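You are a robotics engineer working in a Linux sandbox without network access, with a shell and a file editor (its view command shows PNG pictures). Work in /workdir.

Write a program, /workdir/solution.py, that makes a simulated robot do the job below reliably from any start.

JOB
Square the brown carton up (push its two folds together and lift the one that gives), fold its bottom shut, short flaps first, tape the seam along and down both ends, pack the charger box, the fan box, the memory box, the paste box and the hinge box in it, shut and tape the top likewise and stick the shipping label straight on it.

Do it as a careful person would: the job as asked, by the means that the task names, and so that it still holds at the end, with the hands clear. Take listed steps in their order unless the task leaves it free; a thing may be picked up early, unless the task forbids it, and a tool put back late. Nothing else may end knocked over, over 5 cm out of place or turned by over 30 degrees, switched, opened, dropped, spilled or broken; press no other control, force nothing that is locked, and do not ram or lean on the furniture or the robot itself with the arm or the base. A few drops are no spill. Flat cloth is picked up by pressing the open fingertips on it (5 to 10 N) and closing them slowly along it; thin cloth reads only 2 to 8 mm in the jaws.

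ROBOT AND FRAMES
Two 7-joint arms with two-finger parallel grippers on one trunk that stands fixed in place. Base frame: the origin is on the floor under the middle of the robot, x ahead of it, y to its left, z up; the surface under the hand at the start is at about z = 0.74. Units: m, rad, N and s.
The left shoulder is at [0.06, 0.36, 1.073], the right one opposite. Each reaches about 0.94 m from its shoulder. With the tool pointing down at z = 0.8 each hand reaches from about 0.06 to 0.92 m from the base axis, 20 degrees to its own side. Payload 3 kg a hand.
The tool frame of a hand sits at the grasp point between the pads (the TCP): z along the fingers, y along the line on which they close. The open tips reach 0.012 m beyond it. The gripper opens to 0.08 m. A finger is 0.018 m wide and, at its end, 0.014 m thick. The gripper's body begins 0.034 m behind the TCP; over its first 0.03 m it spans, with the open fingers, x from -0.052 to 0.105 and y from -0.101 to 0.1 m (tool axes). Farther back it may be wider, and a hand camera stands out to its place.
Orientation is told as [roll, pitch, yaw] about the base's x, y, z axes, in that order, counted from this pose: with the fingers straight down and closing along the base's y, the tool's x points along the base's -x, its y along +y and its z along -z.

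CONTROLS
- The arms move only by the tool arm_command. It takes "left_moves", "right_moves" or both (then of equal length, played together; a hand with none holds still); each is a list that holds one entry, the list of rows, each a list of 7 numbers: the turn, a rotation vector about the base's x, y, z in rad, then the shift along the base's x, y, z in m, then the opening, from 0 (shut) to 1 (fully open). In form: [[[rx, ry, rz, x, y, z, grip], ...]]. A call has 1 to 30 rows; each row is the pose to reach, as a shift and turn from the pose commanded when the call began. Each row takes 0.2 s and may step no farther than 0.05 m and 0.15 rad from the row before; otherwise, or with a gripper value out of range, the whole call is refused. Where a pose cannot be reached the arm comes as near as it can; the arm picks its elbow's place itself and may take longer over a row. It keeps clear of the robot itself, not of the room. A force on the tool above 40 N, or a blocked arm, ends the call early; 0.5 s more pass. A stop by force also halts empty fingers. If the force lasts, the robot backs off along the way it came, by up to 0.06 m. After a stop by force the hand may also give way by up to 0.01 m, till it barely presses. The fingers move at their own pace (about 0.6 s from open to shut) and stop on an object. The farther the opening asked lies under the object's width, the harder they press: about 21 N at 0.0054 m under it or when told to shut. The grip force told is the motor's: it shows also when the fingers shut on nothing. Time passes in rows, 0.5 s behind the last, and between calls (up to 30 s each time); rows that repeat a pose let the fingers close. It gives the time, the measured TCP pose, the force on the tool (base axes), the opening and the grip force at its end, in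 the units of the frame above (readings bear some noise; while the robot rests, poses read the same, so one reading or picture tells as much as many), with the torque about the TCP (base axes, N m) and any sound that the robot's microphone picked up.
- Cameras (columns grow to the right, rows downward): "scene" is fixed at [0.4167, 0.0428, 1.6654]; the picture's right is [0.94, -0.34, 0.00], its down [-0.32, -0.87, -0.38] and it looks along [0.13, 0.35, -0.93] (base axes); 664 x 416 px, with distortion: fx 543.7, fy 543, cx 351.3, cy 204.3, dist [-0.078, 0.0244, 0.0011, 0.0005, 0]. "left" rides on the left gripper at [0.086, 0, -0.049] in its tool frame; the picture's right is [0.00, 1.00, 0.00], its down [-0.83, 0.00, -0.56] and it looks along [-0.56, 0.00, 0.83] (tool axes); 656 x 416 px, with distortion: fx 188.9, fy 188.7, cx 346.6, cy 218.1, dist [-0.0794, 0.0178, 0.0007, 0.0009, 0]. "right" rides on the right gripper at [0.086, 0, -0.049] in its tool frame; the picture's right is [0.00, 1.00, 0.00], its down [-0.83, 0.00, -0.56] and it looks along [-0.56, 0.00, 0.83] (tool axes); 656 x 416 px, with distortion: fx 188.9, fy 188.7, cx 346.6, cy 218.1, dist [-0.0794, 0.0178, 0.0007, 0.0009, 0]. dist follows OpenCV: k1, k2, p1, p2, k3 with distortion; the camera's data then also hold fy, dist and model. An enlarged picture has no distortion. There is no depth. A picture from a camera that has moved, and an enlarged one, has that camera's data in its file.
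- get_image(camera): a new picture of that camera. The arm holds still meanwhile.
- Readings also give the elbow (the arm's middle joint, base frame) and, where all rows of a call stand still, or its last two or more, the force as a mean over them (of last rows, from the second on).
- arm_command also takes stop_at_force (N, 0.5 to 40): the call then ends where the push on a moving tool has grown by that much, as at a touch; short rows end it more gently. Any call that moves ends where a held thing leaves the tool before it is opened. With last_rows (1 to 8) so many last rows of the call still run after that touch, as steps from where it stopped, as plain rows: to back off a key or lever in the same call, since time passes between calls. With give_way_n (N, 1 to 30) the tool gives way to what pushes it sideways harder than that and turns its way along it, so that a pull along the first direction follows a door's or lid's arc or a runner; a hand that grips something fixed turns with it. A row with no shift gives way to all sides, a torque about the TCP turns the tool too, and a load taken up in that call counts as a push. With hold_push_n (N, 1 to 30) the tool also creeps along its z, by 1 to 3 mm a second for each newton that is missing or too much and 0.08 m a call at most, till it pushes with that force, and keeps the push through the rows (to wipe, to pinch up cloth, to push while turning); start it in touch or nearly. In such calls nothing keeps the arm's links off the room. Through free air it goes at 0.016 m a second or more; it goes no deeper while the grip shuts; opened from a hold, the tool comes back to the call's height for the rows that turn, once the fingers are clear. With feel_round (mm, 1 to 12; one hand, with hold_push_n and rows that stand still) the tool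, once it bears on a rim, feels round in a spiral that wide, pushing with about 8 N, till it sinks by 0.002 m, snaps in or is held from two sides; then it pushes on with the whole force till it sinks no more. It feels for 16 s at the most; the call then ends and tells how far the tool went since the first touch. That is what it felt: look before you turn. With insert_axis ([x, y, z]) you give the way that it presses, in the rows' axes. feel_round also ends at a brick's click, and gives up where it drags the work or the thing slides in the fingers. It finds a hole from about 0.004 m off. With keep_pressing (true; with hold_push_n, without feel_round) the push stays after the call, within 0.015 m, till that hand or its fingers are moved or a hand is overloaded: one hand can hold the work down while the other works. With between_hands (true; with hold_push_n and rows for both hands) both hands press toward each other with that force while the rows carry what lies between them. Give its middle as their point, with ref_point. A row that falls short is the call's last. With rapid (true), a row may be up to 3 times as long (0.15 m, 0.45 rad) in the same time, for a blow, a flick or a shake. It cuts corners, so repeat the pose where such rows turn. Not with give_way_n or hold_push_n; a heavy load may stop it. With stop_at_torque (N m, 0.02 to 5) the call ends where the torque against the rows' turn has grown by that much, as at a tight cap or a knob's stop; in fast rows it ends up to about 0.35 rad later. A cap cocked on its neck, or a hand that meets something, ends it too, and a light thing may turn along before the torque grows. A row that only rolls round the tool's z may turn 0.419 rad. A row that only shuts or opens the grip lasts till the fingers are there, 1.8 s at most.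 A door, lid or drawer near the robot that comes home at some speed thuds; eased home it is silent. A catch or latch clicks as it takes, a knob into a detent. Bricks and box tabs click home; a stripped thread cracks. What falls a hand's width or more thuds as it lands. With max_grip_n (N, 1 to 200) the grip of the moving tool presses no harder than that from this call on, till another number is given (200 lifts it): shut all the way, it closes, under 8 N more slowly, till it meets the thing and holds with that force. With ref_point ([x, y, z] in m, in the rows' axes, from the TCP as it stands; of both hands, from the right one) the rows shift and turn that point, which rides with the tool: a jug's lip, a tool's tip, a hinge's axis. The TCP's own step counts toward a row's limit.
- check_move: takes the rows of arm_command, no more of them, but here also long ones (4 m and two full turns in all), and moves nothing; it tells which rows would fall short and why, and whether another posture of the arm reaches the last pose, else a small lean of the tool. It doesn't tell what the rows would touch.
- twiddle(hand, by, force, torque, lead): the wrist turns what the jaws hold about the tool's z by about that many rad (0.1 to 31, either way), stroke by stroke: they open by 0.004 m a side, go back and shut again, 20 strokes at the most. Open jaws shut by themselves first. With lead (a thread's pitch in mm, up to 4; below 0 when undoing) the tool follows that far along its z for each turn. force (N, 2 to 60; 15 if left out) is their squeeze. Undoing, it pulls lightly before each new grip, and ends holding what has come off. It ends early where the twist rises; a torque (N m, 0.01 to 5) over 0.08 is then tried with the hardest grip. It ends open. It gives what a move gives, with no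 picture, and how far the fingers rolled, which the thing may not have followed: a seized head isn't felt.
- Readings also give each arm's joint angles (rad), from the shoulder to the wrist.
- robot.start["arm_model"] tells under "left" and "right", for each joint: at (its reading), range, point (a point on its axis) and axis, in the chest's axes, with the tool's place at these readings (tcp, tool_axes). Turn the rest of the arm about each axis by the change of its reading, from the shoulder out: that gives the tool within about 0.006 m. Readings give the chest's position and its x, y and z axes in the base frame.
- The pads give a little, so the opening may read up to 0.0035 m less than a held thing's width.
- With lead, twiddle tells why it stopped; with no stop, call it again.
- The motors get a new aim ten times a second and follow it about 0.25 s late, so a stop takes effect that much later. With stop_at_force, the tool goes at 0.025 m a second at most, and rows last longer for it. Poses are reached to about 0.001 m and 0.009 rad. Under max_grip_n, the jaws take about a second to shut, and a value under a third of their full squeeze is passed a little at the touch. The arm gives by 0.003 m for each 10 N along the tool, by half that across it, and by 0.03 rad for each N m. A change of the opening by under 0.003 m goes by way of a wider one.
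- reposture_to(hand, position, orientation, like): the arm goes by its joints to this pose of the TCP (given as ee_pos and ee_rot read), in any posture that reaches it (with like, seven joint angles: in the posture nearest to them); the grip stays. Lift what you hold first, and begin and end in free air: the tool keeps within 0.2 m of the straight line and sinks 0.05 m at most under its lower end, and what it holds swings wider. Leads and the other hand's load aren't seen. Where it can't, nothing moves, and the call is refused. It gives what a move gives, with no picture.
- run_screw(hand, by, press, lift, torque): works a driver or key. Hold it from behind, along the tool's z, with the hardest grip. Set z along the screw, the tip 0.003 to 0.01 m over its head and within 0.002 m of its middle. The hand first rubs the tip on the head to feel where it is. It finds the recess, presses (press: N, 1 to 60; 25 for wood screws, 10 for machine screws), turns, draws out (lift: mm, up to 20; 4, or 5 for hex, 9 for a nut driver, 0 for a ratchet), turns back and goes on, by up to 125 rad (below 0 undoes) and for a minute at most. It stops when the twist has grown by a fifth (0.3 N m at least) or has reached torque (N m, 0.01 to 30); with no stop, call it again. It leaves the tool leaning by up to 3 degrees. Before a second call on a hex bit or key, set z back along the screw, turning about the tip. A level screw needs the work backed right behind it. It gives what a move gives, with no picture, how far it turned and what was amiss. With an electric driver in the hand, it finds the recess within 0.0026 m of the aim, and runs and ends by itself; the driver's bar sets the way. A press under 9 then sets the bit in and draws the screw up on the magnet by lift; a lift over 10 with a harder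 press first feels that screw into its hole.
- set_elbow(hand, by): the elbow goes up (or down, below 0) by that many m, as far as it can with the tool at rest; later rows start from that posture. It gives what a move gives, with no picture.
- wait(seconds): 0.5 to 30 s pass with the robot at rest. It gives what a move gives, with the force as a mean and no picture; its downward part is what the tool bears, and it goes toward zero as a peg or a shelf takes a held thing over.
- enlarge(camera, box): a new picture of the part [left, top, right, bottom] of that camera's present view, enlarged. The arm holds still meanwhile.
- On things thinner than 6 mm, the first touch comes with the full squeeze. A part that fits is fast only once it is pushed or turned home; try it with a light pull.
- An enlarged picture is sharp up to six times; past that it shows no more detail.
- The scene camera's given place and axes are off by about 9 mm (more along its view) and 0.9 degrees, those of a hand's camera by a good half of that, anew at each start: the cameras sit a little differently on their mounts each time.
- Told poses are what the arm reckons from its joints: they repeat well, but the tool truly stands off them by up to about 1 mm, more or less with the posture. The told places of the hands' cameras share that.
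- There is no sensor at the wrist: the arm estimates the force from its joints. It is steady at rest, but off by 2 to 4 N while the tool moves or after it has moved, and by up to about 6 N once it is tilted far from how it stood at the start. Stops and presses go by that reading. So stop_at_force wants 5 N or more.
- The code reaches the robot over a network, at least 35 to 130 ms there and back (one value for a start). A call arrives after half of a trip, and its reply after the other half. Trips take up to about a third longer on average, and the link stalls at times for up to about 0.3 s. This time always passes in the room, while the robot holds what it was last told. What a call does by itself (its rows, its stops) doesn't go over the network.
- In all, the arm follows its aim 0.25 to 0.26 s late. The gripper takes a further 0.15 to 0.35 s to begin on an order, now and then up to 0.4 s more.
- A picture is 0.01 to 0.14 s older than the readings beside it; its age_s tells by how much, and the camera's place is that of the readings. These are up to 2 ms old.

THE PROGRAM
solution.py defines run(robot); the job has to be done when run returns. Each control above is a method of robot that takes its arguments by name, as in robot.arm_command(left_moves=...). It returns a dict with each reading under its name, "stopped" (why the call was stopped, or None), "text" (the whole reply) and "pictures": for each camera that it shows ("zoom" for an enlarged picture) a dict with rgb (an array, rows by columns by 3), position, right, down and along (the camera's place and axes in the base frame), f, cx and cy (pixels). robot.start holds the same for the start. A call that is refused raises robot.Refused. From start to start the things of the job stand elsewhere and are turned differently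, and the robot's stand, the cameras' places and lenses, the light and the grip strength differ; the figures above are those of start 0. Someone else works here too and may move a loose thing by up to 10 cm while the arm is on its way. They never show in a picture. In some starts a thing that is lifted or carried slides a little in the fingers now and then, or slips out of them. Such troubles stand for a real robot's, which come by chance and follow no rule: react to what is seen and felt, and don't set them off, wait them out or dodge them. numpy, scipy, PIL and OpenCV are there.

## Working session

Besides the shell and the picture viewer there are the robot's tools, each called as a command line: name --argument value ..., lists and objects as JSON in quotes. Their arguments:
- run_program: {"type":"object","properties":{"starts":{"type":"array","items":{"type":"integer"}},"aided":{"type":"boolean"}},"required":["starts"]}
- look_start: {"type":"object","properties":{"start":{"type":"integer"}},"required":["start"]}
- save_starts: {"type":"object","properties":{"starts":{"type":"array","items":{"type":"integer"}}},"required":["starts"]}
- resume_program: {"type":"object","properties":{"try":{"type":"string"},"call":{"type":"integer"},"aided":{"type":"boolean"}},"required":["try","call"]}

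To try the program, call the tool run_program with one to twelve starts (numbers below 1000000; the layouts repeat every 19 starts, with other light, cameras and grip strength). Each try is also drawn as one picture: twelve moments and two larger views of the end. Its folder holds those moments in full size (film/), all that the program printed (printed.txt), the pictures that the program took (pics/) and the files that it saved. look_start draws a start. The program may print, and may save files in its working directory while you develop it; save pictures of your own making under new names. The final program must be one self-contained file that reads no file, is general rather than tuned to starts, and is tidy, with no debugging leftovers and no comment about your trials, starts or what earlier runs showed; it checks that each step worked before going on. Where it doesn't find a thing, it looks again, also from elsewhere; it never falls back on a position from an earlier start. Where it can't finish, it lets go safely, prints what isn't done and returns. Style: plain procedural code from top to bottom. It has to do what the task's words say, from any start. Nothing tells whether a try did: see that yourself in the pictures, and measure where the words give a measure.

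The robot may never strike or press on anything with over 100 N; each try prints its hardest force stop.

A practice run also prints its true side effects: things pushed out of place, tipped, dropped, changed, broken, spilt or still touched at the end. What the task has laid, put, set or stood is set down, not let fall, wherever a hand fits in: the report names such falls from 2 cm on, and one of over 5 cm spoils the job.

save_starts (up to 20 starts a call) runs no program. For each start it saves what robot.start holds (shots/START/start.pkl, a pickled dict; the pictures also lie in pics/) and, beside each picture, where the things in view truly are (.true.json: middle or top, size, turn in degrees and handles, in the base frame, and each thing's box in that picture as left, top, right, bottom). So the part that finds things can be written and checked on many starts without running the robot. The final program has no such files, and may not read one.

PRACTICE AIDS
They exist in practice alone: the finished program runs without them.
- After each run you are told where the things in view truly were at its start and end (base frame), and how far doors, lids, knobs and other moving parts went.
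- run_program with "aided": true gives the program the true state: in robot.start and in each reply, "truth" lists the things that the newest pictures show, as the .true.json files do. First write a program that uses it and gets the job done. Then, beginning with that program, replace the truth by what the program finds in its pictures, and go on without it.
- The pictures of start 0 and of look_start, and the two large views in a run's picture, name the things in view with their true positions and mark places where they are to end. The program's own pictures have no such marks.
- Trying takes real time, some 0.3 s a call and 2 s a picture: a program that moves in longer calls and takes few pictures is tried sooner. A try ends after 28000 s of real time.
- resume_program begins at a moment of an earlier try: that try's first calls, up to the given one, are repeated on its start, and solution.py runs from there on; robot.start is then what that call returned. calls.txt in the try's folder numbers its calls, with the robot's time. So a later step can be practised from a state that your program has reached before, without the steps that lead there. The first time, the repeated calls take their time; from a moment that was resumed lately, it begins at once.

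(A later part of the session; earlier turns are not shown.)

```bash
cd /workdir; cat dev/sol/50_carton.py
```

```text
# ---------------------------------------------------------------- setting the carton up

def fold_pose(side, camera, point, lean, rise=0, dip=0):
    """A hand whose fingertips' edge pushes on a fold at a point, its camera outward (1) or inward (-1).

    Rise turns the hand from upright to level, and dip lifts its wrist from there.
    """
    tool = turn(Y, rise) @ turn(X, -side * lean) @ axes(-Z, camera * side * Y)
    tool = turn(np.cross(Z, tool[:, 2]), dip) @ tool
    return point - tool @ (-0.009 * camera, 0, TIP), tool, 0.05


def squaring_steps(place, cameras, fine=True):
    """The steps that push the folds together, lift one, open the carton, stand it up and leave it."""
    def lying(gap, height, opened=2, speed=0.2):
        left = vec(FOLD_GRIP, sum(INNER) / 2 + gap, CARD + height)
        right = left + vec(0, -INNER[0] - INNER[1] * cos(opened) - 2 * gap, INNER[1] * sin(opened))
        leans = {side: (3 if gap > 0 and camera > 0 else 9) - side for side, camera in cameras.items()}
        return placed(place, both(lambda side: fold_pose(
            side, cameras[side], left if side > 0 else right, leans[side], 20 * (height > 0.01)), speed=speed))[0]

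    def held(x, y, yaw, height, opened, tilt, lean, rise, dip):
        span = np.hypot(INNER[0] + INNER[1] * cos(opened), INNER[1] * sin(opened))
        half = span / 2 - np.interp(opened, (24, 90, 130), (0.004, 0.002, 0))
        frame = turn(Y, rise) @ turn(X, -tilt)
        return placed((x, y, yaw), both(lambda side: fold_pose(
            side, cameras[side], height * Z + frame @ (FOLD_GRIP, side * half, 0), lean, rise, dip)))[0]

    x, y, _ = standing_spot(place)
    keys = np.array([(*moved(place, 0.0065 * Y), 0.034, 24, 9.7, 9, 0, 0),
                     (max(place[0], 0.41), y - 0.02, 0, 0.14, 30, 9, 18, 0, 0),
                     (max(x, 0.39), y - 0.03, 0, 0.21, 75, -5, 62, 0, 0), (x, y - 0.02, 0, 0.2, 80, -5, 64, 90, 0),
                     (x, y, 0, 0.126, 138, -12, 66, 90, 15), (x, y, 0, 0.123, 120, -12, 66, 90, 15),
                     (x, y, 0, 0.123, 68, -12, 66, 90, 20), (x, y, 0, 0.2, 55, -12, 66, 85, 20),
                     (x, y, 0, 0.36, 55, -12, 40, 30, 0)])
    sweeps = [[held(*key) for key in np.linspace(first, last, count if fine else 4)[1:]]
              for first, last, count in zip(keys, keys[1:], (13, 21, 26, 21, 11, 21, 3, 5))]
    squeeze = [lying(0.008, 0.17), lying(0.008, 0.08), lying(0.008, 0.005, speed=0.1), lying(0.008, 0, speed=0.004),
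               lying(-0.004, 0, speed=0.015), *[lying(-0.004, 0, opened) for opened in (3, 4, 5, 6, 8, 10, 12, 15, 18, 21, 24)]]
    return squeeze, sum(sweeps[:4], []), sum(sweeps[4:], [])


def standing_spot(flat):
    return spot(np.clip(flat[0] - spot(0.01, 0)[0], 0.07, 0.11), -0.06)


def plan_squaring():
    """Where the flat carton and the hands have most room, and which way each hand's camera is to face."""
    places = [spot(*place) for place in itertools.product((0.05, 0.08, 0.11), np.arange(-0.1, 0.03, 0.02), (0, -12))]
    costs = np.array([8 * lack(room_around(place, FLAT), 0.02) + 10 * distance(place, spot(0.08, -0.04))
                      + 0.04 * abs(place[2]) for place in places])
    blocks, strain = obstacles("flat"), {}
    for camera in (1, -1):
        trials = [squaring_steps(place, {1: camera, -1: camera}, fine=False) for place in places]
        for hand, side in SIDE.items():
            paths = [[step[hand] for step in squeeze[:3] + swing + leave] for squeeze, swing, leave in trials]
            strain[side, camera] = postures(hand, paths, blocks)[0].min(1) + [
                8 * lack(hand_room(path, blocks)[0].min(), 0.018) for path in paths]
    best = np.argmin(costs + sum(np.minimum(strain[side, 1], strain[side, -1]) for side in (1, -1)))
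    return places[best], {side: min((1, -1), key=lambda camera: strain[side, camera][best]) for side in (1, -1)}


def draw_flat(goal):
    """Draws the flat carton over the table with two fingertips; tells whether it came to the goal."""
    def pressing(place, height, speed):
        step = {"left": fingertip(vec(0.04, 0.085, height), Z, turn(X, -15) @ turn(Y, 15) @ DOWN, 0),
                "right": fingertip(vec(-0.03, -0.09, height + 0.002), Z, turn(X, 3) @ turn(Z, 35) @ DOWN, 0)}
        return placed(place, dict(step, speed=speed))[0]

    for _ in range(TRIES):
        place = PLACES["flat"]
        prepare(pressing(place, 0.16, 0.2), pressing(place, 0.01, 0.2), pressing(goal, 0.01, 0.2), pressing(goal, 0.15, 0.2))
        if not locate("flat", [take_view(hand) for hand in SIDE]):
            find("flat")
        if distance(place, PLACES["flat"]) < 0.015:
            break
    place = PLACES["flat"]
    between = place + (goal - place) * (0.8, 0.5, 0.4)
    follow(pressing(place, 0.02, 0.12), pressing(place, 0.0055, 0.015), pressing(between, 0.0055, 0.06),
           pressing(goal, 0.0055, 0.06), pressing(goal, 0.15, 0.2))
    PLACES["flat"] = goal
    find("flat")
    return distance(goal, PLACES["flat"]) < 0.015 and abs(PLACES["flat"][2] - goal[2]) < 5


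def stand_up(cameras):
    """Pushes the folds together, lifts the one that gives, and stands the opened carton bottom up."""
    squeeze, swing, leave = squaring_steps(PLACES["flat"], cameras)
    prepare(*squeeze, *swing, *leave, but=["flat"])
    follow(*squeeze)
    if not 3 < push("right", Y) < 25:
        follow(*squeeze[::-1])
        return
    PLACES["bottom"] = vec(*standing_spot(PLACES.pop("flat"))[:2], 40, 0, 0, 0, 0, 0)
    follow(*swing)
    call("wait", seconds=10)
    follow(*leave)


def square_up():
    if "flat" in PLACES:
        goal, cameras = plan_squaring()
        for _ in range(TRIES + 1):
            if "flat" in PLACES and draw_flat(goal):
                stand_up(cameras)
    require("bottom" in PLACES, "the carton does not open")
    find("bottom")
    require(abs(PLACES["bottom"][3]) < 20, "the carton does not stand square")


# ---------------------------------------------------------------- moving the standing carton

def best_place(places, stages):
    """The place where the carton has room and the arms can best do its stages of steps; the first is preferred."""
    costs = np.array([20 * lack(room_around(place, INNER), 0.03) + 15 * distance(place, places[0])
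                      + 0.03 * abs(place[2] - places[0][2]) for place in places])
    for trials in zip(*map(stages, places)):
        costs += effort(trials, *HINGE) / 2
    return places[costs.argmin()]


def work_spot(end):
    """Where to fold and tape an end of the carton."""
    def stages(place):
        taping = placed(place, *tape)
        return [placed(place, *short[:2], *short[5::3]), placed(place, *long[1::8]), placed(place, *carry),
                [{**taping[0], **gun_lift("right", WORK_HOLD, PLACES["gun"], 0)[-1]}, *taping]]

    short, long = (steps(end, 38 * (end == "top"))[0] for steps in (short_flap_steps, long_flap_steps))
    tape, carry = sum(tape_steps(end), []), pinch_steps(end, -30) if end == "top" else clasp_approach()
    places = itertools.product((0.14, 0.115, 0.16, 0.18, 0.2), (-0.06, -0.1, -0.025), (0, 12, 18, 24))
    return best_place([spot(*place) for place in places], stages)


def pinch_steps(end, angle):
    """Steps that take two flaps between the fingers: the bottom's long ones, or the top's short ones at that angle."""
    def long(side, lift):
        return vec(side * 0.07, side * HALF["long"], HINGE[end]["long"] + 0.058 + lift), turn(Y, side * 12) @ DOWN, 0.5

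    def short(side, angle, opening, lift=0):
        point = vec(side * (HALF["short"] - 0.062 * sin(angle)), 0, HINGE[end]["short"] + 0.062 * cos(angle) + lift)
        return point, axes(-vec(side * sin(22), 0, cos(22)), side * Y), opening

    if end == "bottom":
        return [both(long, 0.09), both(long, 0)]
    return [both(short, min(angle, -12), 0.7, 0.11), both(short, min(angle, -12), 0.7), both(short, -22, 0.3)]


def move_carton(end, goal):
    """Carries the carton by two flaps to the goal, unless it stands there; gives the last views of it."""
    def gripping(place, lift, opening):
        return placed(place, {hand: shifted(steps[-1][hand], lift * Z, opening) for hand in SIDE})[0]

    for _ in range(TRIES + 1):
        views = find(end)
        place = PLACES[end]
        if distance(place, goal) < 0.016 and abs(place[2] - goal[2]) < 6:
            return views
        steps = pinch_steps(end, place[4:6].mean())
        shares = (1 - cos(np.linspace(0, 180, 10 + int(abs(goal[2] - place[2]) / 5)))) / 2
        take = placed(place, *steps) + [gripping(place, 0, 0)] * 3
        carry = [gripping(place[:3] + share * (goal - place[:3]), 0.005, 0) for share in shares] + [gripping(goal, 0, 0)] * 2
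        leave = [gripping(goal, 0, 0.5)] * 3 + placed(goal, *pinch_steps(end, (place[4:6].mean() - 22) / 2)[-2::-1])
        prepare(*take, *carry, *leave, but=[end])
        follow(*take)
        if all(0.001 < ROBOT[hand + "_opening"] < 0.008 for hand in SIDE):
            follow(*carry, *leave)
            PLACES[end] = vec(*goal, *place[3:])
        else:
            follow(*take[::-1])
    raise Trouble("the carton does not come to its place")


def clasp_step(height, angle, lean, gap, speed=0.2):
    """Both hands with their open fingertips that far from the long walls of the carton, which is turned by angle."""
    return both(lambda side: fingertip(vec(0, side * (HALF["long"] + CARD / 2 + gap), height), side * Y,
                                       turn(Y, angle) @ axes(-vec(0, side * cos(lean), sin(lean)), -Z), 1), speed=speed)


def clasp_approach(lean=20):
    return [clasp_step(CLASP_HEIGHT + lift, 0, slope, gap)
            for lift, slope, gap in ((0.14, 55, 0.04), (0.08, 28 + lean / 2, 0.03), (0.02, lean, 0.02), (0, lean, 0.01))]


def turn_over(goal):
    """Takes the carton between both hands by its long walls and sets it down on its bottom."""
    def clasping(place, *arguments):
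        return placed(place, clasp_step(*arguments))[0]

    place, squeeze = PLACES["bottom"][:3], -0.004
    middle = vec(place[0], spot(0, -0.115)[1], 0)
    quarters, leans = (0.25, 0.5, 0.75, 1), vec(20, 30, 40)
    lean = leans[np.argmin(effort([placed(place, *clasp_approach(lean)) for lean in leans], "bottom") + leans / 15)]
    take = placed(place, *clasp_approach(lean)) + [clasping(place, CLASP_HEIGHT, 0, lean, squeeze, 0.015)]
    swing = [clasping(place, CLASP_HEIGHT + 0.05, 0, 16, squeeze),
             *[clasping(place + k * (middle - place), 0.15 + 0.05 * k, 0, 16 - 16 * k * k, squeeze) for k in quarters],
             *[clasping(middle, 0.2, 180 * k, 0, squeeze) for k in quarters],
             *[clasping(middle + k * (goal - middle), 0.2 - 0.13 * k, 180, -28 * k, squeeze) for k in quarters],
             clasping(goal, 0.06, 180, -28, squeeze, 0.015), clasping(goal, 0.06, 180, -28, 0.008, 0.02),
             clasping(goal, 0.1, 180, -34, 0.025), clasping(goal, 0.26, 180, -60, 0.05)]
    prepare(*take, *swing, but=["bottom"])
    follow(*take)
    if push("left", -Y) + push("right", Y) < 6:
        follow(*take[::-1])
    else:
        follow(*swing)
        PLACES["top"] = vec(*goal, -PLACES.pop("bottom")[3], 0, 0, 0, 0)


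# ---------------------------------------------------------------- flaps

def flap_pose(side, end, kind, angle, face, radius, lean, opening, lift=0, out=0):
    """A hand whose fingertip lies on a flap's outer face (1) or inner face (-1), at a radius from its hinge."""
    outward = side * (X if kind == "short" else Y)
    tool = axes(-sin(lean) * outward - cos(lean) * Z, side * Y)
    normal = face * (cos(angle) * outward + sin(angle) * Z)
    point = ((HALF[kind] + out - radius * sin(angle)) * outward + (HINGE[end][kind] + lift + radius * cos(angle)) * Z
             + CARD / 2 * normal)
    return fingertip(point, normal, tool, opening, np.sign(-outward @ tool[:, 1]) if kind == "short" else 0)


def short_flap_steps(end, spread):
    def pose(side, angle, lift=0, out=0):
        return flap_pose(side, end, "short", angle, 1, np.interp(angle, (60, 130), (0.047, 0.035)),
                         np.interp(angle, (-20, 30, 90, 150), (8, 20, 20, 14)), np.clip(0.7 + angle / 60, 0, 1), lift, out)

    out = 0.01 + FLAP * sin(spread)
    fold = [both(pose, angle) for angle in np.linspace(-20, 151, 16)]
    return ([both(pose, -20, 0.09, out), both(pose, -20, -0.01, out), *fold],
            [both(pose, 125), both(pose, 90), both(pose, 80, 0.1)])


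def long_flap_steps(end, spread):
    def pose(side, angle, lift=0, out=0):
        return flap_pose(side, end, "long", angle, 1, np.interp(angle, (45, 75), (0.06, 0.038)),
                         np.interp(angle, (-20, 0, 60), (15, 25, 45)), 0.4, lift, out)

    out = 0.005 + FLAP * sin(spread)
    fold = [both(pose, angle) for angle in (*range(-20, 91, 5), 94, 98)]
    return ([both(pose, -20, 0.09, out), both(pose, -20, -0.02, out), *fold],
            [both(pose, 90), both(pose, 70), both(pose, 45), both(pose, 20, 0.08)])


def spread_steps(kind, angle):
    def pose(side, angle, lift=0):
        lean = np.interp(angle, (-80, -25), (0 if kind == "short" else 12, 24))
        return flap_pose(side, "top", kind, angle, -1, np.interp(angle, (-70, -30), (0.059, 0.065)), lean, 0.5, lift)

    bend = [both(pose, now) for now in np.linspace(angle + 12, SPREAD[kind], 9)]
    return [both(pose, angle + 12, 0.09), *bend], [both(pose, -60), both(pose, -40, 0.01), both(pose, -40, 0.1)]


def flaps_show(views, end, kind, angle):
    """How much of a flap of that kind shows at that angle, from 0 to 1."""
    place = PLACES[end].copy()
    place[FLAPS[kind]] = angle
    parts = shape(end, place)
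    walls = np.vstack(parts[:4])
    behind = [walls, *parts[FLAPS["long"]]] if kind == "short" else [walls]
    return max(shows(views, end, [flap], behind) for flap in parts[FLAPS[kind]])


def fold_short_flaps(end, seconds):
    """Folds the short flaps far in and holds them, so that their creases keep them down."""
    fold, leave = short_flap_steps(end, max(-PLACES[end][FLAPS["short"]].min(), 0))
    push_flaps(end, fold, seconds, leave)
    PLACES[end][FLAPS["short"]] = 90
    if flaps_show(find(end), end, "short", 0) > 0.45:
        PLACES[end][FLAPS["short"]] = 0
        raise Trouble("the short flaps do not stay down")


def fold_shut(end):
    """Folds the short flaps, then the long ones, which stay leaning in till they are taped.

    The long flaps jam on a short one that is not level, and the first fold may shift the carton: so there are two.
    """
    if PLACES[end][FLAPS["short"]].min() < AJAR:
        move_carton(end, work_spot(end))
    else:
        find(end)
    if PLACES[end][FLAPS["long"]].max() < 20:
        for seconds in (0.5, 22):
            fold_short_flaps(end, seconds)
    fold, leave = long_flap_steps(end, max(-PLACES[end][FLAPS["long"]].min(), 0))
    require(push_flaps(end, fold, 10, leave) < 0.004, "the long flaps do not shut")
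    PLACES[end][FLAPS["long"]] = AJAR


def push_flaps(end, bend, seconds, leave):
    """Bends two flaps, holds them and leaves; tells how far above the first step of leaving the hands were held."""
    bend, leave = placed(PLACES[end], *bend), placed(PLACES[end], *leave)
    prepare(*bend, *leave)
    follow(*bend)
    call("wait", seconds=seconds)
    gap = max(pose_now(hand)[0][2] - leave[0][hand][0][2] for hand in SIDE)
    follow(*leave)
    return gap


def spread_flaps(kind):
    bend, leave = spread_steps(kind, PLACES["top"][FLAPS[kind]].max())
    push_flaps("top", bend, 1, leave)
    PLACES["top"][FLAPS[kind]] = SPREAD[kind] / 2


def open_for_packing():
    """Stands the carton on its taped bottom, crosswise, with its flaps spread out of the hands' way."""
    places = list(itertools.product((0.085, 0.1, 0.12), (-0.03, -0.055, -0.08, -0.01)))
    pinch, (long, short) = pinch_steps("top", -22), (spread_steps(kind, 0)[0][::3] for kind in ("long", "short"))
    goal = best_place([spot(*place) for place in places], lambda place: [
        placed(place, clasp_step(0.06, 180, -28, 0.01)), placed(place, *long), placed(place, *pinch)])
    for _ in range(TRIES):
        if "bottom" in PLACES:
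            find("bottom")
            turn_over(goal)
    require("top" in PLACES, "the carton cannot be held")
    find("top")
    if PLACES["top"][FLAPS["long"]].max() > -30:
        spread_flaps("long")
    PLACES["packing"] = best_place([spot(*place, 90) for place in places], lambda place: [placed(place, *pinch, *short)])
    move_carton("top", PLACES["packing"])
    spread_flaps("short")
```

```bash
cd /workdir; python3 dev/build.py final; cp -r dev/sol /tmp/sol_077; cp solution.py /tmp/solution_077.py; awk 'length>130' solution.py | wc -l; grep -n "open(\|print(\|truth\|pickle" solution.py; python3 - <<'E'
import ast,builtins,re
s=open('/workdir/solution.py').read(); t=ast.parse(s)
names=[n.name for n in t.body if isinstance(n,(ast.FunctionDef,ast.ClassDef))]+[x.id for n in t.body if isinstance(n,ast.Assign) for tt in n.targets for x in ast.walk(tt) if isinstance(x,ast.Name)]
print('unused',[n for n in names if len(re.findall(r'\b%s\b'%n,s))<2])
import symtable
def walk(tb):
    for sym in tb.get_symbols():
        if sym.is_global() and sym.is_referenced(): yield sym.get_name()
    for c in tb.get_children(): yield from walk(c)
top=symtable.symtable(s,'s','exec'); defined={x.get_name() for x in top.get_symbols() if x.is_assigned() or x.is_imported() or x.is_namespace()}
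print('undefined',{n for n in walk(top) if n not in defined and not hasattr(builtins,n)})
E
df -h /workdir | tail -1
```

```text
1741 lines
1
1708:            print(f"The {hand} hand could not get clear: {trouble}")
1718:            print(f"Trouble in {title}: {trouble}.")
1739:            print(f"Not done: {', '.join(title for title, *_ in jobs[done:])}.")
1741:    print("The carton is packed, taped and labelled.")
unused []
undefined set()
/dev/vda        252G  6.0G   76G   8% /
```

run_program --starts '[142,143,144,145,146,147,148,149,150,151,152,153]'

```text
start 142: the program ran to its end; ended at 916 s after 415 calls; force stops 0; side effects: none; picture: runs/077_start142/film.png
truly, at the start (base frame, m): charger box middle [0.69, 0.435, 0.755], turned -115.0 degrees; brown carton inside top [0.484, 0.294, 0.818], turned -102.0 degrees; fan box middle [0.716, 0.255, 0.751], turned -127.0 degrees; memory box middle [0.684, 0.166, 0.749], turned 9.0 degrees; paste box middle [0.692, 0.085, 0.752], turned -24.0 degrees; hinge box middle [0.741, 0.016, 0.752], turned 1.0 degrees; shipping label middle [0.541, 0.493, 0.815], turned -96.0 degrees; brown carton back wall middle [0.492, 0.139, 0.751], turned to 178.0 degrees (shut 90.0, open 0.0); brown carton back top flap middle [0.574, 0.121, 0.751], turned to 0.0 degrees (shut 90.0, open 0.0); brown carton back bottom flap middle [0.41, 0.156, 0.751], turned to 0.0 degrees (shut 90.0, open 0.0); red tape gun middle [0.552, -0.111, 0.769], turned 10.0 degrees; brown carton left bottom flap middle [0.452, 0.337, 0.748], turned to 0.0 degrees (shut 90.0, open 0.0); label feeder middle [0.566, 0.491, 0.777], turned -96.0 degrees; brown carton front bottom flap middle [0.441, 0.303, 0.742], turned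 to 0.0 degrees (shut 90.0, open 0.0); brown carton left wall middle [0.53, 0.32, 0.748], turned to 2.0 degrees (shut 90.0, open 0.0); brown carton front top flap middle [0.605, 0.268, 0.742], turned to 0.0 degrees (shut 90.0, open 0.0)
truly, at the end (base frame, m): brown carton middle [0.477, 0.198, 0.787], turned 11.0 degrees; shipping label middle [0.487, 0.158, 0.835], turned -79.0 degrees; brown carton back top flap middle [0.502, 0.086, 0.833], turned to 90.2 degrees (shut 90.0, open 0.0); brown carton left top flap middle [0.421, 0.11, 0.829], turned to 90.0 degrees (shut 90.0, open 0.0); brown carton front top flap middle [0.484, 0.161, 0.833], turned to 90.3 degrees (shut 90.0, open 0.0); brown carton back wall middle [0.509, 0.048, 0.787], turned to 91.1 degrees (shut 90.0, open 0.0); brown carton right top flap middle [0.566, 0.137, 0.829], turned to 90.0 degrees (shut 90.0, open 0.0); red tape gun middle [0.553, -0.109, 0.769], turned 10.0 degrees; brown carton left wall middle [0.383, 0.102, 0.787], turned to 88.9 degrees (shut 90.0, open 0.0); label feeder middle [0.566, 0.491, 0.777], turned -96.0 degrees; brown carton right wall middle [0.603, 0.145, 0.787], turned to 88.9 degrees (shut 90.0, open 0.0)
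truly, parts that move: brown carton back wall turns from 90 (shut) to 0 (open) degrees: 178 at the start, 45 to 178 on the way, 91.1 at the end; brown carton back top flap turns from 90 (shut) to 0 (open) degrees: 0 at the start, -80 to 90.3 on the way, 90.2 at the end; brown carton back bottom flap turns from 90 (shut) to 0 (open) degrees: 0 at the start, -0.3 to 90.3 on the way, 90 at the end; brown carton left bottom flap turns from 90 (shut) to 0 (open) degrees: 0 at the start, 0 to 149.3 on the way, 89.7 at the end; brown carton front bottom flap turns from 90 (shut) to 0 (open) degrees: 0 at the start, -0.1 to 90.3 on the way, 90 at the end; brown carton left wall turns from 90 (shut) to 0 (open) degrees: 2 at the start, 2 to 135 on the way, 88.9 at the end; brown carton front top flap turns from 90 (shut) to 0 (open) degrees: 0 at the start, -81.6 to 90.3 on the way, 90.3 at the end; brown carton left top flap turns from 90 (shut) to 0 (open) degrees: 0 at the start, -89.7 to 139 on the way, 90 at the end
The carton is packed, taped and labelled.

start 143: the program ran to its end; ended at 949 s after 419 calls; force stops 0; side effects: none; picture: runs/077_start143/film.png
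truly, at the start (base frame, m): brown carton middle [0.47, 0.203, 0.742], turned -75.0 degrees; charger box middle [0.746, 0.383, 0.755], turned 171.0 degrees; brown carton inside top [0.432, 0.193, 0.818], turned -75.0 degrees; fan box middle [0.692, 0.241, 0.751], turned -162.0 degrees; memory box middle [0.726, 0.135, 0.749], turned -178.0 degrees; paste box middle [0.654, 0.109, 0.752], turned -91.0 degrees; hinge box middle [0.761, 0.04, 0.752], turned 13.0 degrees; shipping label middle [0.438, 0.447, 0.815], turned -86.0 degrees; label feeder middle [0.464, 0.449, 0.777], turned -86.0 degrees; red tape gun middle [0.552, -0.161, 0.769], turned 10.0 degrees; brown carton back top flap middle [0.59, 0.08, 0.751], turned to 0.0 degrees (shut 90.0, open 0.0); brown carton left top flap middle [0.538, 0.258, 0.748], turned to 0.0 degrees (shut 90.0, open 0.0); brown carton left wall middle [0.461, 0.237, 0.748], turned to 2.0 degrees (shut 90.0, open 0.0); brown carton back wall middle [0.509, 0.058, 0.751], turned to 178.0 degrees (shut 90.0, open 0.0); brown carton front top flap middle [0.551, 0.225, 0.742], turned to 0.0 degrees (shut 90.0, open 0.0); brown carton left bottom flap middle [0.383, 0.216, 0.748], turned to 0.0 degrees (shut 90.0, open 0.0)
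truly, at the end (base frame, m): brown carton middle [0.479, 0.182, 0.787], turned 12.0 degrees; shipping label middle [0.488, 0.142, 0.835], turned -78.0 degrees; brown carton front top flap middle [0.487, 0.145, 0.833], turned to 90.3 degrees (shut 90.0, open 0.0); brown carton back top flap middle [0.505, 0.069, 0.833], turned to 90.2 degrees (shut 90.0, open 0.0); brown carton right top flap middle [0.568, 0.122, 0.829], turned to 90.0 degrees (shut 90.0, open 0.0); brown carton left top flap middle [0.423, 0.092, 0.829], turned to 90.0 degrees (shut 90.0, open 0.0); brown carton back wall middle [0.512, 0.032, 0.787], turned to 90.9 degrees (shut 90.0, open 0.0); red tape gun middle [0.554, -0.16, 0.769], turned 10.0 degrees; label feeder middle [0.464, 0.449, 0.777], turned -86.0 degrees; brown carton left wall middle [0.386, 0.084, 0.787], turned to 89.1 degrees (shut 90.0, open 0.0); brown carton right wall middle [0.605, 0.13, 0.787], turned to 89.1 degrees (shut 90.0, open 0.0)
truly, parts that move: brown carton back top flap turns from 90 (shut) to 0 (open) degrees: 0 at the start, -80.6 to 90.3 on the way, 90.2 at the end; brown carton left top flap turns from 90 (shut) to 0 (open) degrees: 0 at the start, -90 to 139.1 on the way, 90 at the end; brown carton left wall turns from 90 (shut) to 0 (open) degrees: 2 at the start, 2 to 135 on the way, 89.1 at the end; brown carton back wall turns from 90 (shut) to 0 (open) degrees: 178 at the start, 45 to 178 on the way, 90.9 at the end; brown carton front top flap turns from 90 (shut) to 0 (open) degrees: 0 at the start, -80.3 to 90.3 on the way, 90.3 at the end; brown carton left bottom flap turns from 90 (shut) to 0 (open) degrees: 0 at the start, 0 to 145.9 on the way, 89.7 at the end; brown carton front bottom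 flap turns from 90 (shut) to 0 (open) degrees: 0 at the start, -0.1 to 90.3 on the way, 90 at the end; brown carton back bottom flap turns from 90 (shut) to 0 (open) degrees: 0 at the start, -0.4 to 90.3 on the way, 90 at the end
The carton is packed, taped and labelled.

start 144: the program ran to its end; ended at 959 s after 428 calls; force stops 0; side effects: none; picture: runs/077_start144/film.png
truly, at the start (base frame, m): brown carton middle [0.521, 0.248, 0.742], turned -94.0 degrees; charger box middle [0.74, 0.43, 0.755], turned -105.0 degrees; brown carton inside top [0.481, 0.251, 0.818], turned -94.0 degrees; fan box middle [0.718, 0.297, 0.751], turned -64.0 degrees; memory box middle [0.769, 0.174, 0.749], turned -79.0 degrees; paste box middle [0.736, 0.086, 0.752], turned 26.0 degrees; hinge box middle [0.716, 0.016, 0.752], turned -9.0 degrees; shipping label middle [0.587, 0.506, 0.815], turned -104.0 degrees; red tape gun middle [0.602, -0.111, 0.769], turned 10.0 degrees; brown carton right top flap middle [0.587, 0.058, 0.744], turned to -0.0 degrees (shut 90.0, open 0.0); brown carton right wall middle [0.507, 0.063, 0.744], turned to 2.0 degrees (shut 90.0, open 0.0); brown carton back top flap middle [0.593, 0.092, 0.751], turned to 0.0 degrees (shut 90.0, open 0.0); brown carton back wall middle [0.51, 0.098, 0.751], turned to 178.0 degrees (shut 90.0, open 0.0); label feeder middle [0.613, 0.499, 0.777], turned -104.0 degrees; brown carton left bottom flap middle [0.443, 0.288, 0.748], turned to 0.0 degrees (shut 90.0, open 0.0); brown carton right bottom flap middle [0.428, 0.069, 0.744], turned to -0.0 degrees (shut 90.0, open 0.0)
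truly, at the end (base frame, m): brown carton middle [0.529, 0.19, 0.787], turned 12.0 degrees; shipping label middle [0.538, 0.152, 0.835], turned -78.0 degrees; brown carton back top flap middle [0.554, 0.078, 0.833], turned to 90.3 degrees (shut 90.0, open 0.0); brown carton left top flap middle [0.473, 0.1, 0.829], turned to 90.0 degrees (shut 90.0, open 0.0); brown carton front top flap middle [0.537, 0.153, 0.833], turned to 90.3 degrees (shut 90.0, open 0.0); brown carton back wall middle [0.561, 0.04, 0.787], turned to 90.3 degrees (shut 90.0, open 0.0); brown carton right top flap middle [0.617, 0.131, 0.829], turned to 90.0 degrees (shut 90.0, open 0.0); red tape gun middle [0.601, -0.111, 0.769], turned 11.0 degrees; brown carton left wall middle [0.436, 0.092, 0.787], turned to 89.7 degrees (shut 90.0, open 0.0); label feeder middle [0.613, 0.499, 0.777], turned -104.0 degrees; brown carton right wall middle [0.655, 0.139, 0.787], turned to 89.7 degrees (shut 90.0, open 0.0)
truly, parts that move: brown carton right top flap turns from 90 (shut) to 0 (open) degrees: -0 at the start, -90.3 to 146.5 on the way, 90 at the end; brown carton right wall turns from 90 (shut) to 0 (open) degrees: 2 at the start, 2 to 135 on the way, 89.7 at the end; brown carton back top flap turns from 90 (shut) to 0 (open) degrees: 0 at the start, -79.2 to 90.3 on the way, 90.3 at the end; brown carton back wall turns from 90 (shut) to 0 (open) degrees: 178 at the start, 45 to 178 on the way, 90.3 at the end; brown carton left bottom flap turns from 90 (shut) to 0 (open) degrees: 0 at the start, 0 to 147.8 on the way, 89.7 at the end; brown carton right bottom flap turns from 90 (shut) to 0 (open) degrees: -0 at the start, -0 to 149.3 on the way, 89.7 at the end; brown carton left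 wall turns from 90 (shut) to 0 (open) degrees: 2 at the start, 2 to 135 on the way, 89.7 at the end; brown carton front bottom flap turns from 90 (shut) to 0 (open) degrees: 0 at the start, -0.6 to 90.3 on the way, 90 at the end
The carton is packed, taped and labelled.

start 145: the program ran to its end; ended at 1041 s after 443 calls; force stops 0; side effects: none; picture: runs/077_start145/film.png
truly, at the start (base frame, m): charger box middle [0.645, 0.482, 0.755], turned -15.0 degrees; brown carton inside top [0.39, 0.243, 0.818], turned -92.0 degrees; fan box middle [0.632, 0.368, 0.751], turned -165.0 degrees; memory box middle [0.61, 0.126, 0.749], turned 101.0 degrees; paste box middle [0.637, 0.253, 0.752], turned 35.0 degrees; hinge box middle [0.709, 0.04, 0.752], turned 34.0 degrees; shipping label middle [0.426, 0.458, 0.815], turned -84.0 degrees; label feeder middle [0.452, 0.461, 0.777], turned -84.0 degrees; red tape gun middle [0.502, -0.111, 0.769], turned 10.0 degrees; brown carton left bottom flap middle [0.351, 0.279, 0.748], turned to 0.0 degrees (shut 90.0, open 0.0); brown carton back top flap middle [0.508, 0.088, 0.751], turned to 0.0 degrees (shut 90.0, open 0.0); brown carton left wall middle [0.431, 0.276, 0.748], turned to 2.0 degrees (shut 90.0, open 0.0); brown carton back wall middle [0.424, 0.091, 0.751], turned to 178.0 degrees (shut 90.0, open 0.0); brown carton front bottom flap middle [0.346, 0.244, 0.742], turned to 0.0 degrees (shut 90.0, open 0.0); brown carton left top flap middle [0.511, 0.273, 0.748], turned to 0.0 degrees (shut 90.0, open 0.0); brown carton back bottom flap middle [0.34, 0.095, 0.751], turned to 0.0 degrees (shut 90.0, open 0.0)
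truly, at the end (base frame, m): brown carton middle [0.457, 0.222, 0.787], turned 18.0 degrees; shipping label middle [0.47, 0.186, 0.835], turned -72.0 degrees; brown carton back top flap middle [0.493, 0.113, 0.833], turned to 90.3 degrees (shut 90.0, open 0.0); brown carton left top flap middle [0.411, 0.127, 0.829], turned to 90.0 degrees (shut 90.0, open 0.0); brown carton front top flap middle [0.469, 0.186, 0.833], turned to 90.3 degrees (shut 90.0, open 0.0); label feeder middle [0.452, 0.461, 0.777], turned -84.0 degrees; brown carton back wall middle [0.505, 0.076, 0.787], turned to 90.6 degrees (shut 90.0, open 0.0); brown carton left wall middle [0.374, 0.115, 0.787], turned to 89.4 degrees (shut 90.0, open 0.0); brown carton right top flap middle [0.551, 0.171, 0.829], turned to 90.0 degrees (shut 90.0, open 0.0); red tape gun middle [0.503, -0.108, 0.769], turned 10.0 degrees
truly, parts that move: brown carton left bottom flap turns from 90 (shut) to 0 (open) degrees: 0 at the start, 0 to 149 on the way, 89.7 at the end; brown carton back top flap turns from 90 (shut) to 0 (open) degrees: 0 at the start, -80.3 to 90.3 on the way, 90.3 at the end; brown carton left wall turns from 90 (shut) to 0 (open) degrees: 2 at the start, 2 to 135 on the way, 89.4 at the end; brown carton back wall turns from 90 (shut) to 0 (open) degrees: 178 at the start, 45 to 178 on the way, 90.6 at the end; brown carton front bottom flap turns from 90 (shut) to 0 (open) degrees: 0 at the start, -0.2 to 90.3 on the way, 90 at the end; brown carton left top flap turns from 90 (shut) to 0 (open) degrees: 0 at the start, -90.1 to 139.1 on the way, 90 at the end; brown carton back bottom flap turns from 90 (shut) to 0 (open) degrees: 0 at the start, -0.2 to 90.3 on the way, 90 at the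 end; brown carton front top flap turns from 90 (shut) to 0 (open) degrees: 0 at the start, -81 to 90.3 on the way, 90.3 at the end
Trouble in packing the fan box: stopped in row 7 (left hand): the held thing left the tool; the commanded pose is now the measured one.
The carton is packed, taped and labelled.

start 146: the program ran to its end; ended at 981 s after 442 calls; force stops 0; side effects: none; picture: runs/077_start146/film.png
truly, at the start (base frame, m): brown carton middle [0.477, 0.163, 0.742], turned -69.0 degrees; charger box middle [0.714, 0.407, 0.755], turned -72.0 degrees; brown carton inside top [0.44, 0.149, 0.818], turned -69.0 degrees; fan box middle [0.739, 0.224, 0.751], turned -98.0 degrees; memory box middle [0.667, 0.14, 0.749], turned -83.0 degrees; paste box middle [0.739, 0.104, 0.752], turned -70.0 degrees; hinge box middle [0.735, -0.013, 0.752], turned 29.0 degrees; shipping label middle [0.48, 0.459, 0.815], turned -92.0 degrees; label feeder middle [0.506, 0.458, 0.777], turned -92.0 degrees; brown carton back bottom flap middle [0.453, -0.007, 0.751], turned to 0.0 degrees (shut 90.0, open 0.0); red tape gun middle [0.552, -0.161, 0.769], turned 10.0 degrees; brown carton back wall middle [0.531, 0.024, 0.751], turned to 178.0 degrees (shut 90.0, open 0.0); brown carton back top flap middle [0.609, 0.054, 0.751], turned to 0.0 degrees (shut 90.0, open 0.0); brown carton left wall middle [0.464, 0.196, 0.748], turned to 2.0 degrees (shut 90.0, open 0.0); brown carton left top flap middle [0.538, 0.225, 0.748], turned to 0.0 degrees (shut 90.0, open 0.0); brown carton left bottom flap middle [0.389, 0.167, 0.748], turned to 0.0 degrees (shut 90.0, open 0.0)
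truly, at the end (base frame, m): brown carton middle [0.486, 0.168, 0.787], turned 12.0 degrees; shipping label middle [0.495, 0.129, 0.835], turned -78.0 degrees; brown carton back top flap middle [0.511, 0.055, 0.833], turned to 90.3 degrees (shut 90.0, open 0.0); brown carton left top flap middle [0.431, 0.078, 0.829], turned to 90.0 degrees (shut 90.0, open 0.0); brown carton front top flap middle [0.494, 0.131, 0.833], turned to 90.3 degrees (shut 90.0, open 0.0); brown carton back wall middle [0.519, 0.018, 0.787], turned to 90.4 degrees (shut 90.0, open 0.0); brown carton right top flap middle [0.575, 0.108, 0.829], turned to 90.0 degrees (shut 90.0, open 0.0); red tape gun middle [0.555, -0.158, 0.769], turned 10.0 degrees; label feeder middle [0.506, 0.458, 0.777], turned -92.0 degrees; brown carton left wall middle [0.393, 0.07, 0.787], turned to 89.6 degrees (shut 90.0, open 0.0)
truly, parts that move: brown carton back bottom flap turns from 90 (shut) to 0 (open) degrees: 0 at the start, -0.3 to 90.3 on the way, 90 at the end; brown carton back wall turns from 90 (shut) to 0 (open) degrees: 178 at the start, 45 to 178 on the way, 90.4 at the end; brown carton back top flap turns from 90 (shut) to 0 (open) degrees: 0 at the start, -80.7 to 90.3 on the way, 90.3 at the end; brown carton left wall turns from 90 (shut) to 0 (open) degrees: 2 at the start, 2 to 135 on the way, 89.6 at the end; brown carton left top flap turns from 90 (shut) to 0 (open) degrees: 0 at the start, -90.4 to 139.1 on the way, 90 at the end; brown carton left bottom flap turns from 90 (shut) to 0 (open) degrees: 0 at the start, 0 to 149.4 on the way, 89.7 at the end; brown carton front top flap turns from 90 (shut) to 0 (open) degrees: 0 at the start, -81.2 to 90.3 on the way, 90.3 at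 the end; brown carton front bottom flap turns from 90 (shut) to 0 (open) degrees: 0 at the start, -0.4 to 90.3 on the way, 90 at the end
Trouble in packing the memory box: the jaws do not close on the memory box.
The carton is packed, taped and labelled.

start 147: the program ran to its end; ended at 941 s after 411 calls; force stops 0; side effects: none; picture: runs/077_start147/film.png
truly, at the start (base frame, m): charger box middle [0.713, 0.407, 0.755], turned -103.0 degrees; brown carton inside top [0.473, 0.265, 0.818], turned -90.0 degrees; fan box middle [0.735, 0.283, 0.751], turned 148.0 degrees; memory box middle [0.698, 0.185, 0.749], turned -89.0 degrees; paste box middle [0.698, 0.1, 0.752], turned -2.0 degrees; hinge box middle [0.715, 0.028, 0.752], turned 21.0 degrees; shipping label middle [0.523, 0.49, 0.815], turned -90.0 degrees; red tape gun middle [0.552, -0.111, 0.769], turned 10.0 degrees; brown carton back top flap middle [0.597, 0.115, 0.751], turned to 0.0 degrees (shut 90.0, open 0.0); brown carton back wall middle [0.513, 0.115, 0.751], turned to 178.0 degrees (shut 90.0, open 0.0); brown carton back bottom flap middle [0.429, 0.115, 0.751], turned to 0.0 degrees (shut 90.0, open 0.0); brown carton left bottom flap middle [0.433, 0.3, 0.748], turned to 0.0 degrees (shut 90.0, open 0.0); brown carton front top flap middle [0.597, 0.265, 0.742], turned to 0.0 degrees (shut 90.0, open 0.0); red plug middle [0.578, -0.261, 0.745], turned -90.0 degrees; label feeder middle [0.549, 0.49, 0.777], turned -90.0 degrees; carton leaflet middle [0.897, 0.19, 0.873], turned -90.0 degrees
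truly, at the end (base frame, m): brown carton middle [0.472, 0.178, 0.787], turned 13.0 degrees; shipping label middle [0.483, 0.14, 0.835], turned -77.0 degrees; brown carton back top flap middle [0.5, 0.066, 0.833], turned to 90.3 degrees (shut 90.0, open 0.0); brown carton left top flap middle [0.419, 0.087, 0.829], turned to 90.0 degrees (shut 90.0, open 0.0); brown carton front top flap middle [0.481, 0.141, 0.833], turned to 90.3 degrees (shut 90.0, open 0.0); brown carton back wall middle [0.509, 0.029, 0.787], turned to 90.7 degrees (shut 90.0, open 0.0); brown carton right top flap middle [0.562, 0.12, 0.829], turned to 90.0 degrees (shut 90.0, open 0.0); red tape gun middle [0.556, -0.108, 0.769], turned 10.0 degrees; brown carton left wall middle [0.382, 0.077, 0.787], turned to 89.3 degrees (shut 90.0, open 0.0); label feeder middle [0.549, 0.49, 0.777], turned -90.0 degrees; brown carton right wall middle [0.599, 0.129, 0.787], turned to 89.3 degrees (shut 90.0, open 0.0); red plug middle [0.578, -0.261, 0.745], turned -90.0 degrees
truly, parts that move: brown carton back top flap turns from 90 (shut) to 0 (open) degrees: 0 at the start, -80.3 to 90.3 on the way, 90.3 at the end; brown carton back wall turns from 90 (shut) to 0 (open) degrees: 178 at the start, 45 to 178 on the way, 90.7 at the end; brown carton back bottom flap turns from 90 (shut) to 0 (open) degrees: 0 at the start, -0.2 to 90.3 on the way, 90 at the end; brown carton left bottom flap turns from 90 (shut) to 0 (open) degrees: 0 at the start, 0 to 148.9 on the way, 89.7 at the end; brown carton front top flap turns from 90 (shut) to 0 (open) degrees: 0 at the start, -80.5 to 90.3 on the way, 90.3 at the end; brown carton front bottom flap turns from 90 (shut) to 0 (open) degrees: 0 at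 the start, -0.4 to 90.3 on the way, 90 at the end; brown carton left wall turns from 90 (shut) to 0 (open) degrees: 2 at the start, 2 to 135 on the way, 89.3 at the end; brown carton left top flap turns from 90 (shut) to 0 (open) degrees: 0 at the start, -89.6 to 139 on the way, 90 at the end
The carton is packed, taped and labelled.

start 148: the program ran to its end; ended at 913 s after 403 calls; force stops 0; side effects: none; picture: runs/077_start148/film.png
truly, at the start (base frame, m): brown carton middle [0.516, 0.147, 0.742], turned -112.0 degrees; charger box middle [0.734, 0.405, 0.755], turned 30.0 degrees; brown carton inside top [0.479, 0.162, 0.818], turned -112.0 degrees; fan box middle [0.739, 0.249, 0.751], turned 142.0 degrees; memory box middle [0.719, 0.146, 0.749], turned 80.0 degrees; paste box middle [0.737, 0.062, 0.752], turned -5.0 degrees; hinge box middle [0.643, 0.0, 0.752], turned 90.0 degrees; shipping label middle [0.53, 0.406, 0.815], turned -84.0 degrees; label feeder middle [0.556, 0.409, 0.777], turned -84.0 degrees; brown carton left bottom flap middle [0.455, 0.21, 0.748], turned to 0.0 degrees (shut 90.0, open 0.0); red tape gun middle [0.552, -0.161, 0.769], turned 10.0 degrees; brown carton back top flap middle [0.537, -0.023, 0.751], turned to 0.0 degrees (shut 90.0, open 0.0); brown carton left wall middle [0.529, 0.18, 0.748], turned to 2.0 degrees (shut 90.0, open 0.0); brown carton front top flap middle [0.594, 0.116, 0.742], turned to 0.0 degrees (shut 90.0, open 0.0); brown carton front bottom flap middle [0.438, 0.179, 0.742], turned to 0.0 degrees (shut 90.0, open 0.0); brown carton left top flap middle [0.603, 0.15, 0.748], turned to 0.0 degrees (shut 90.0, open 0.0)
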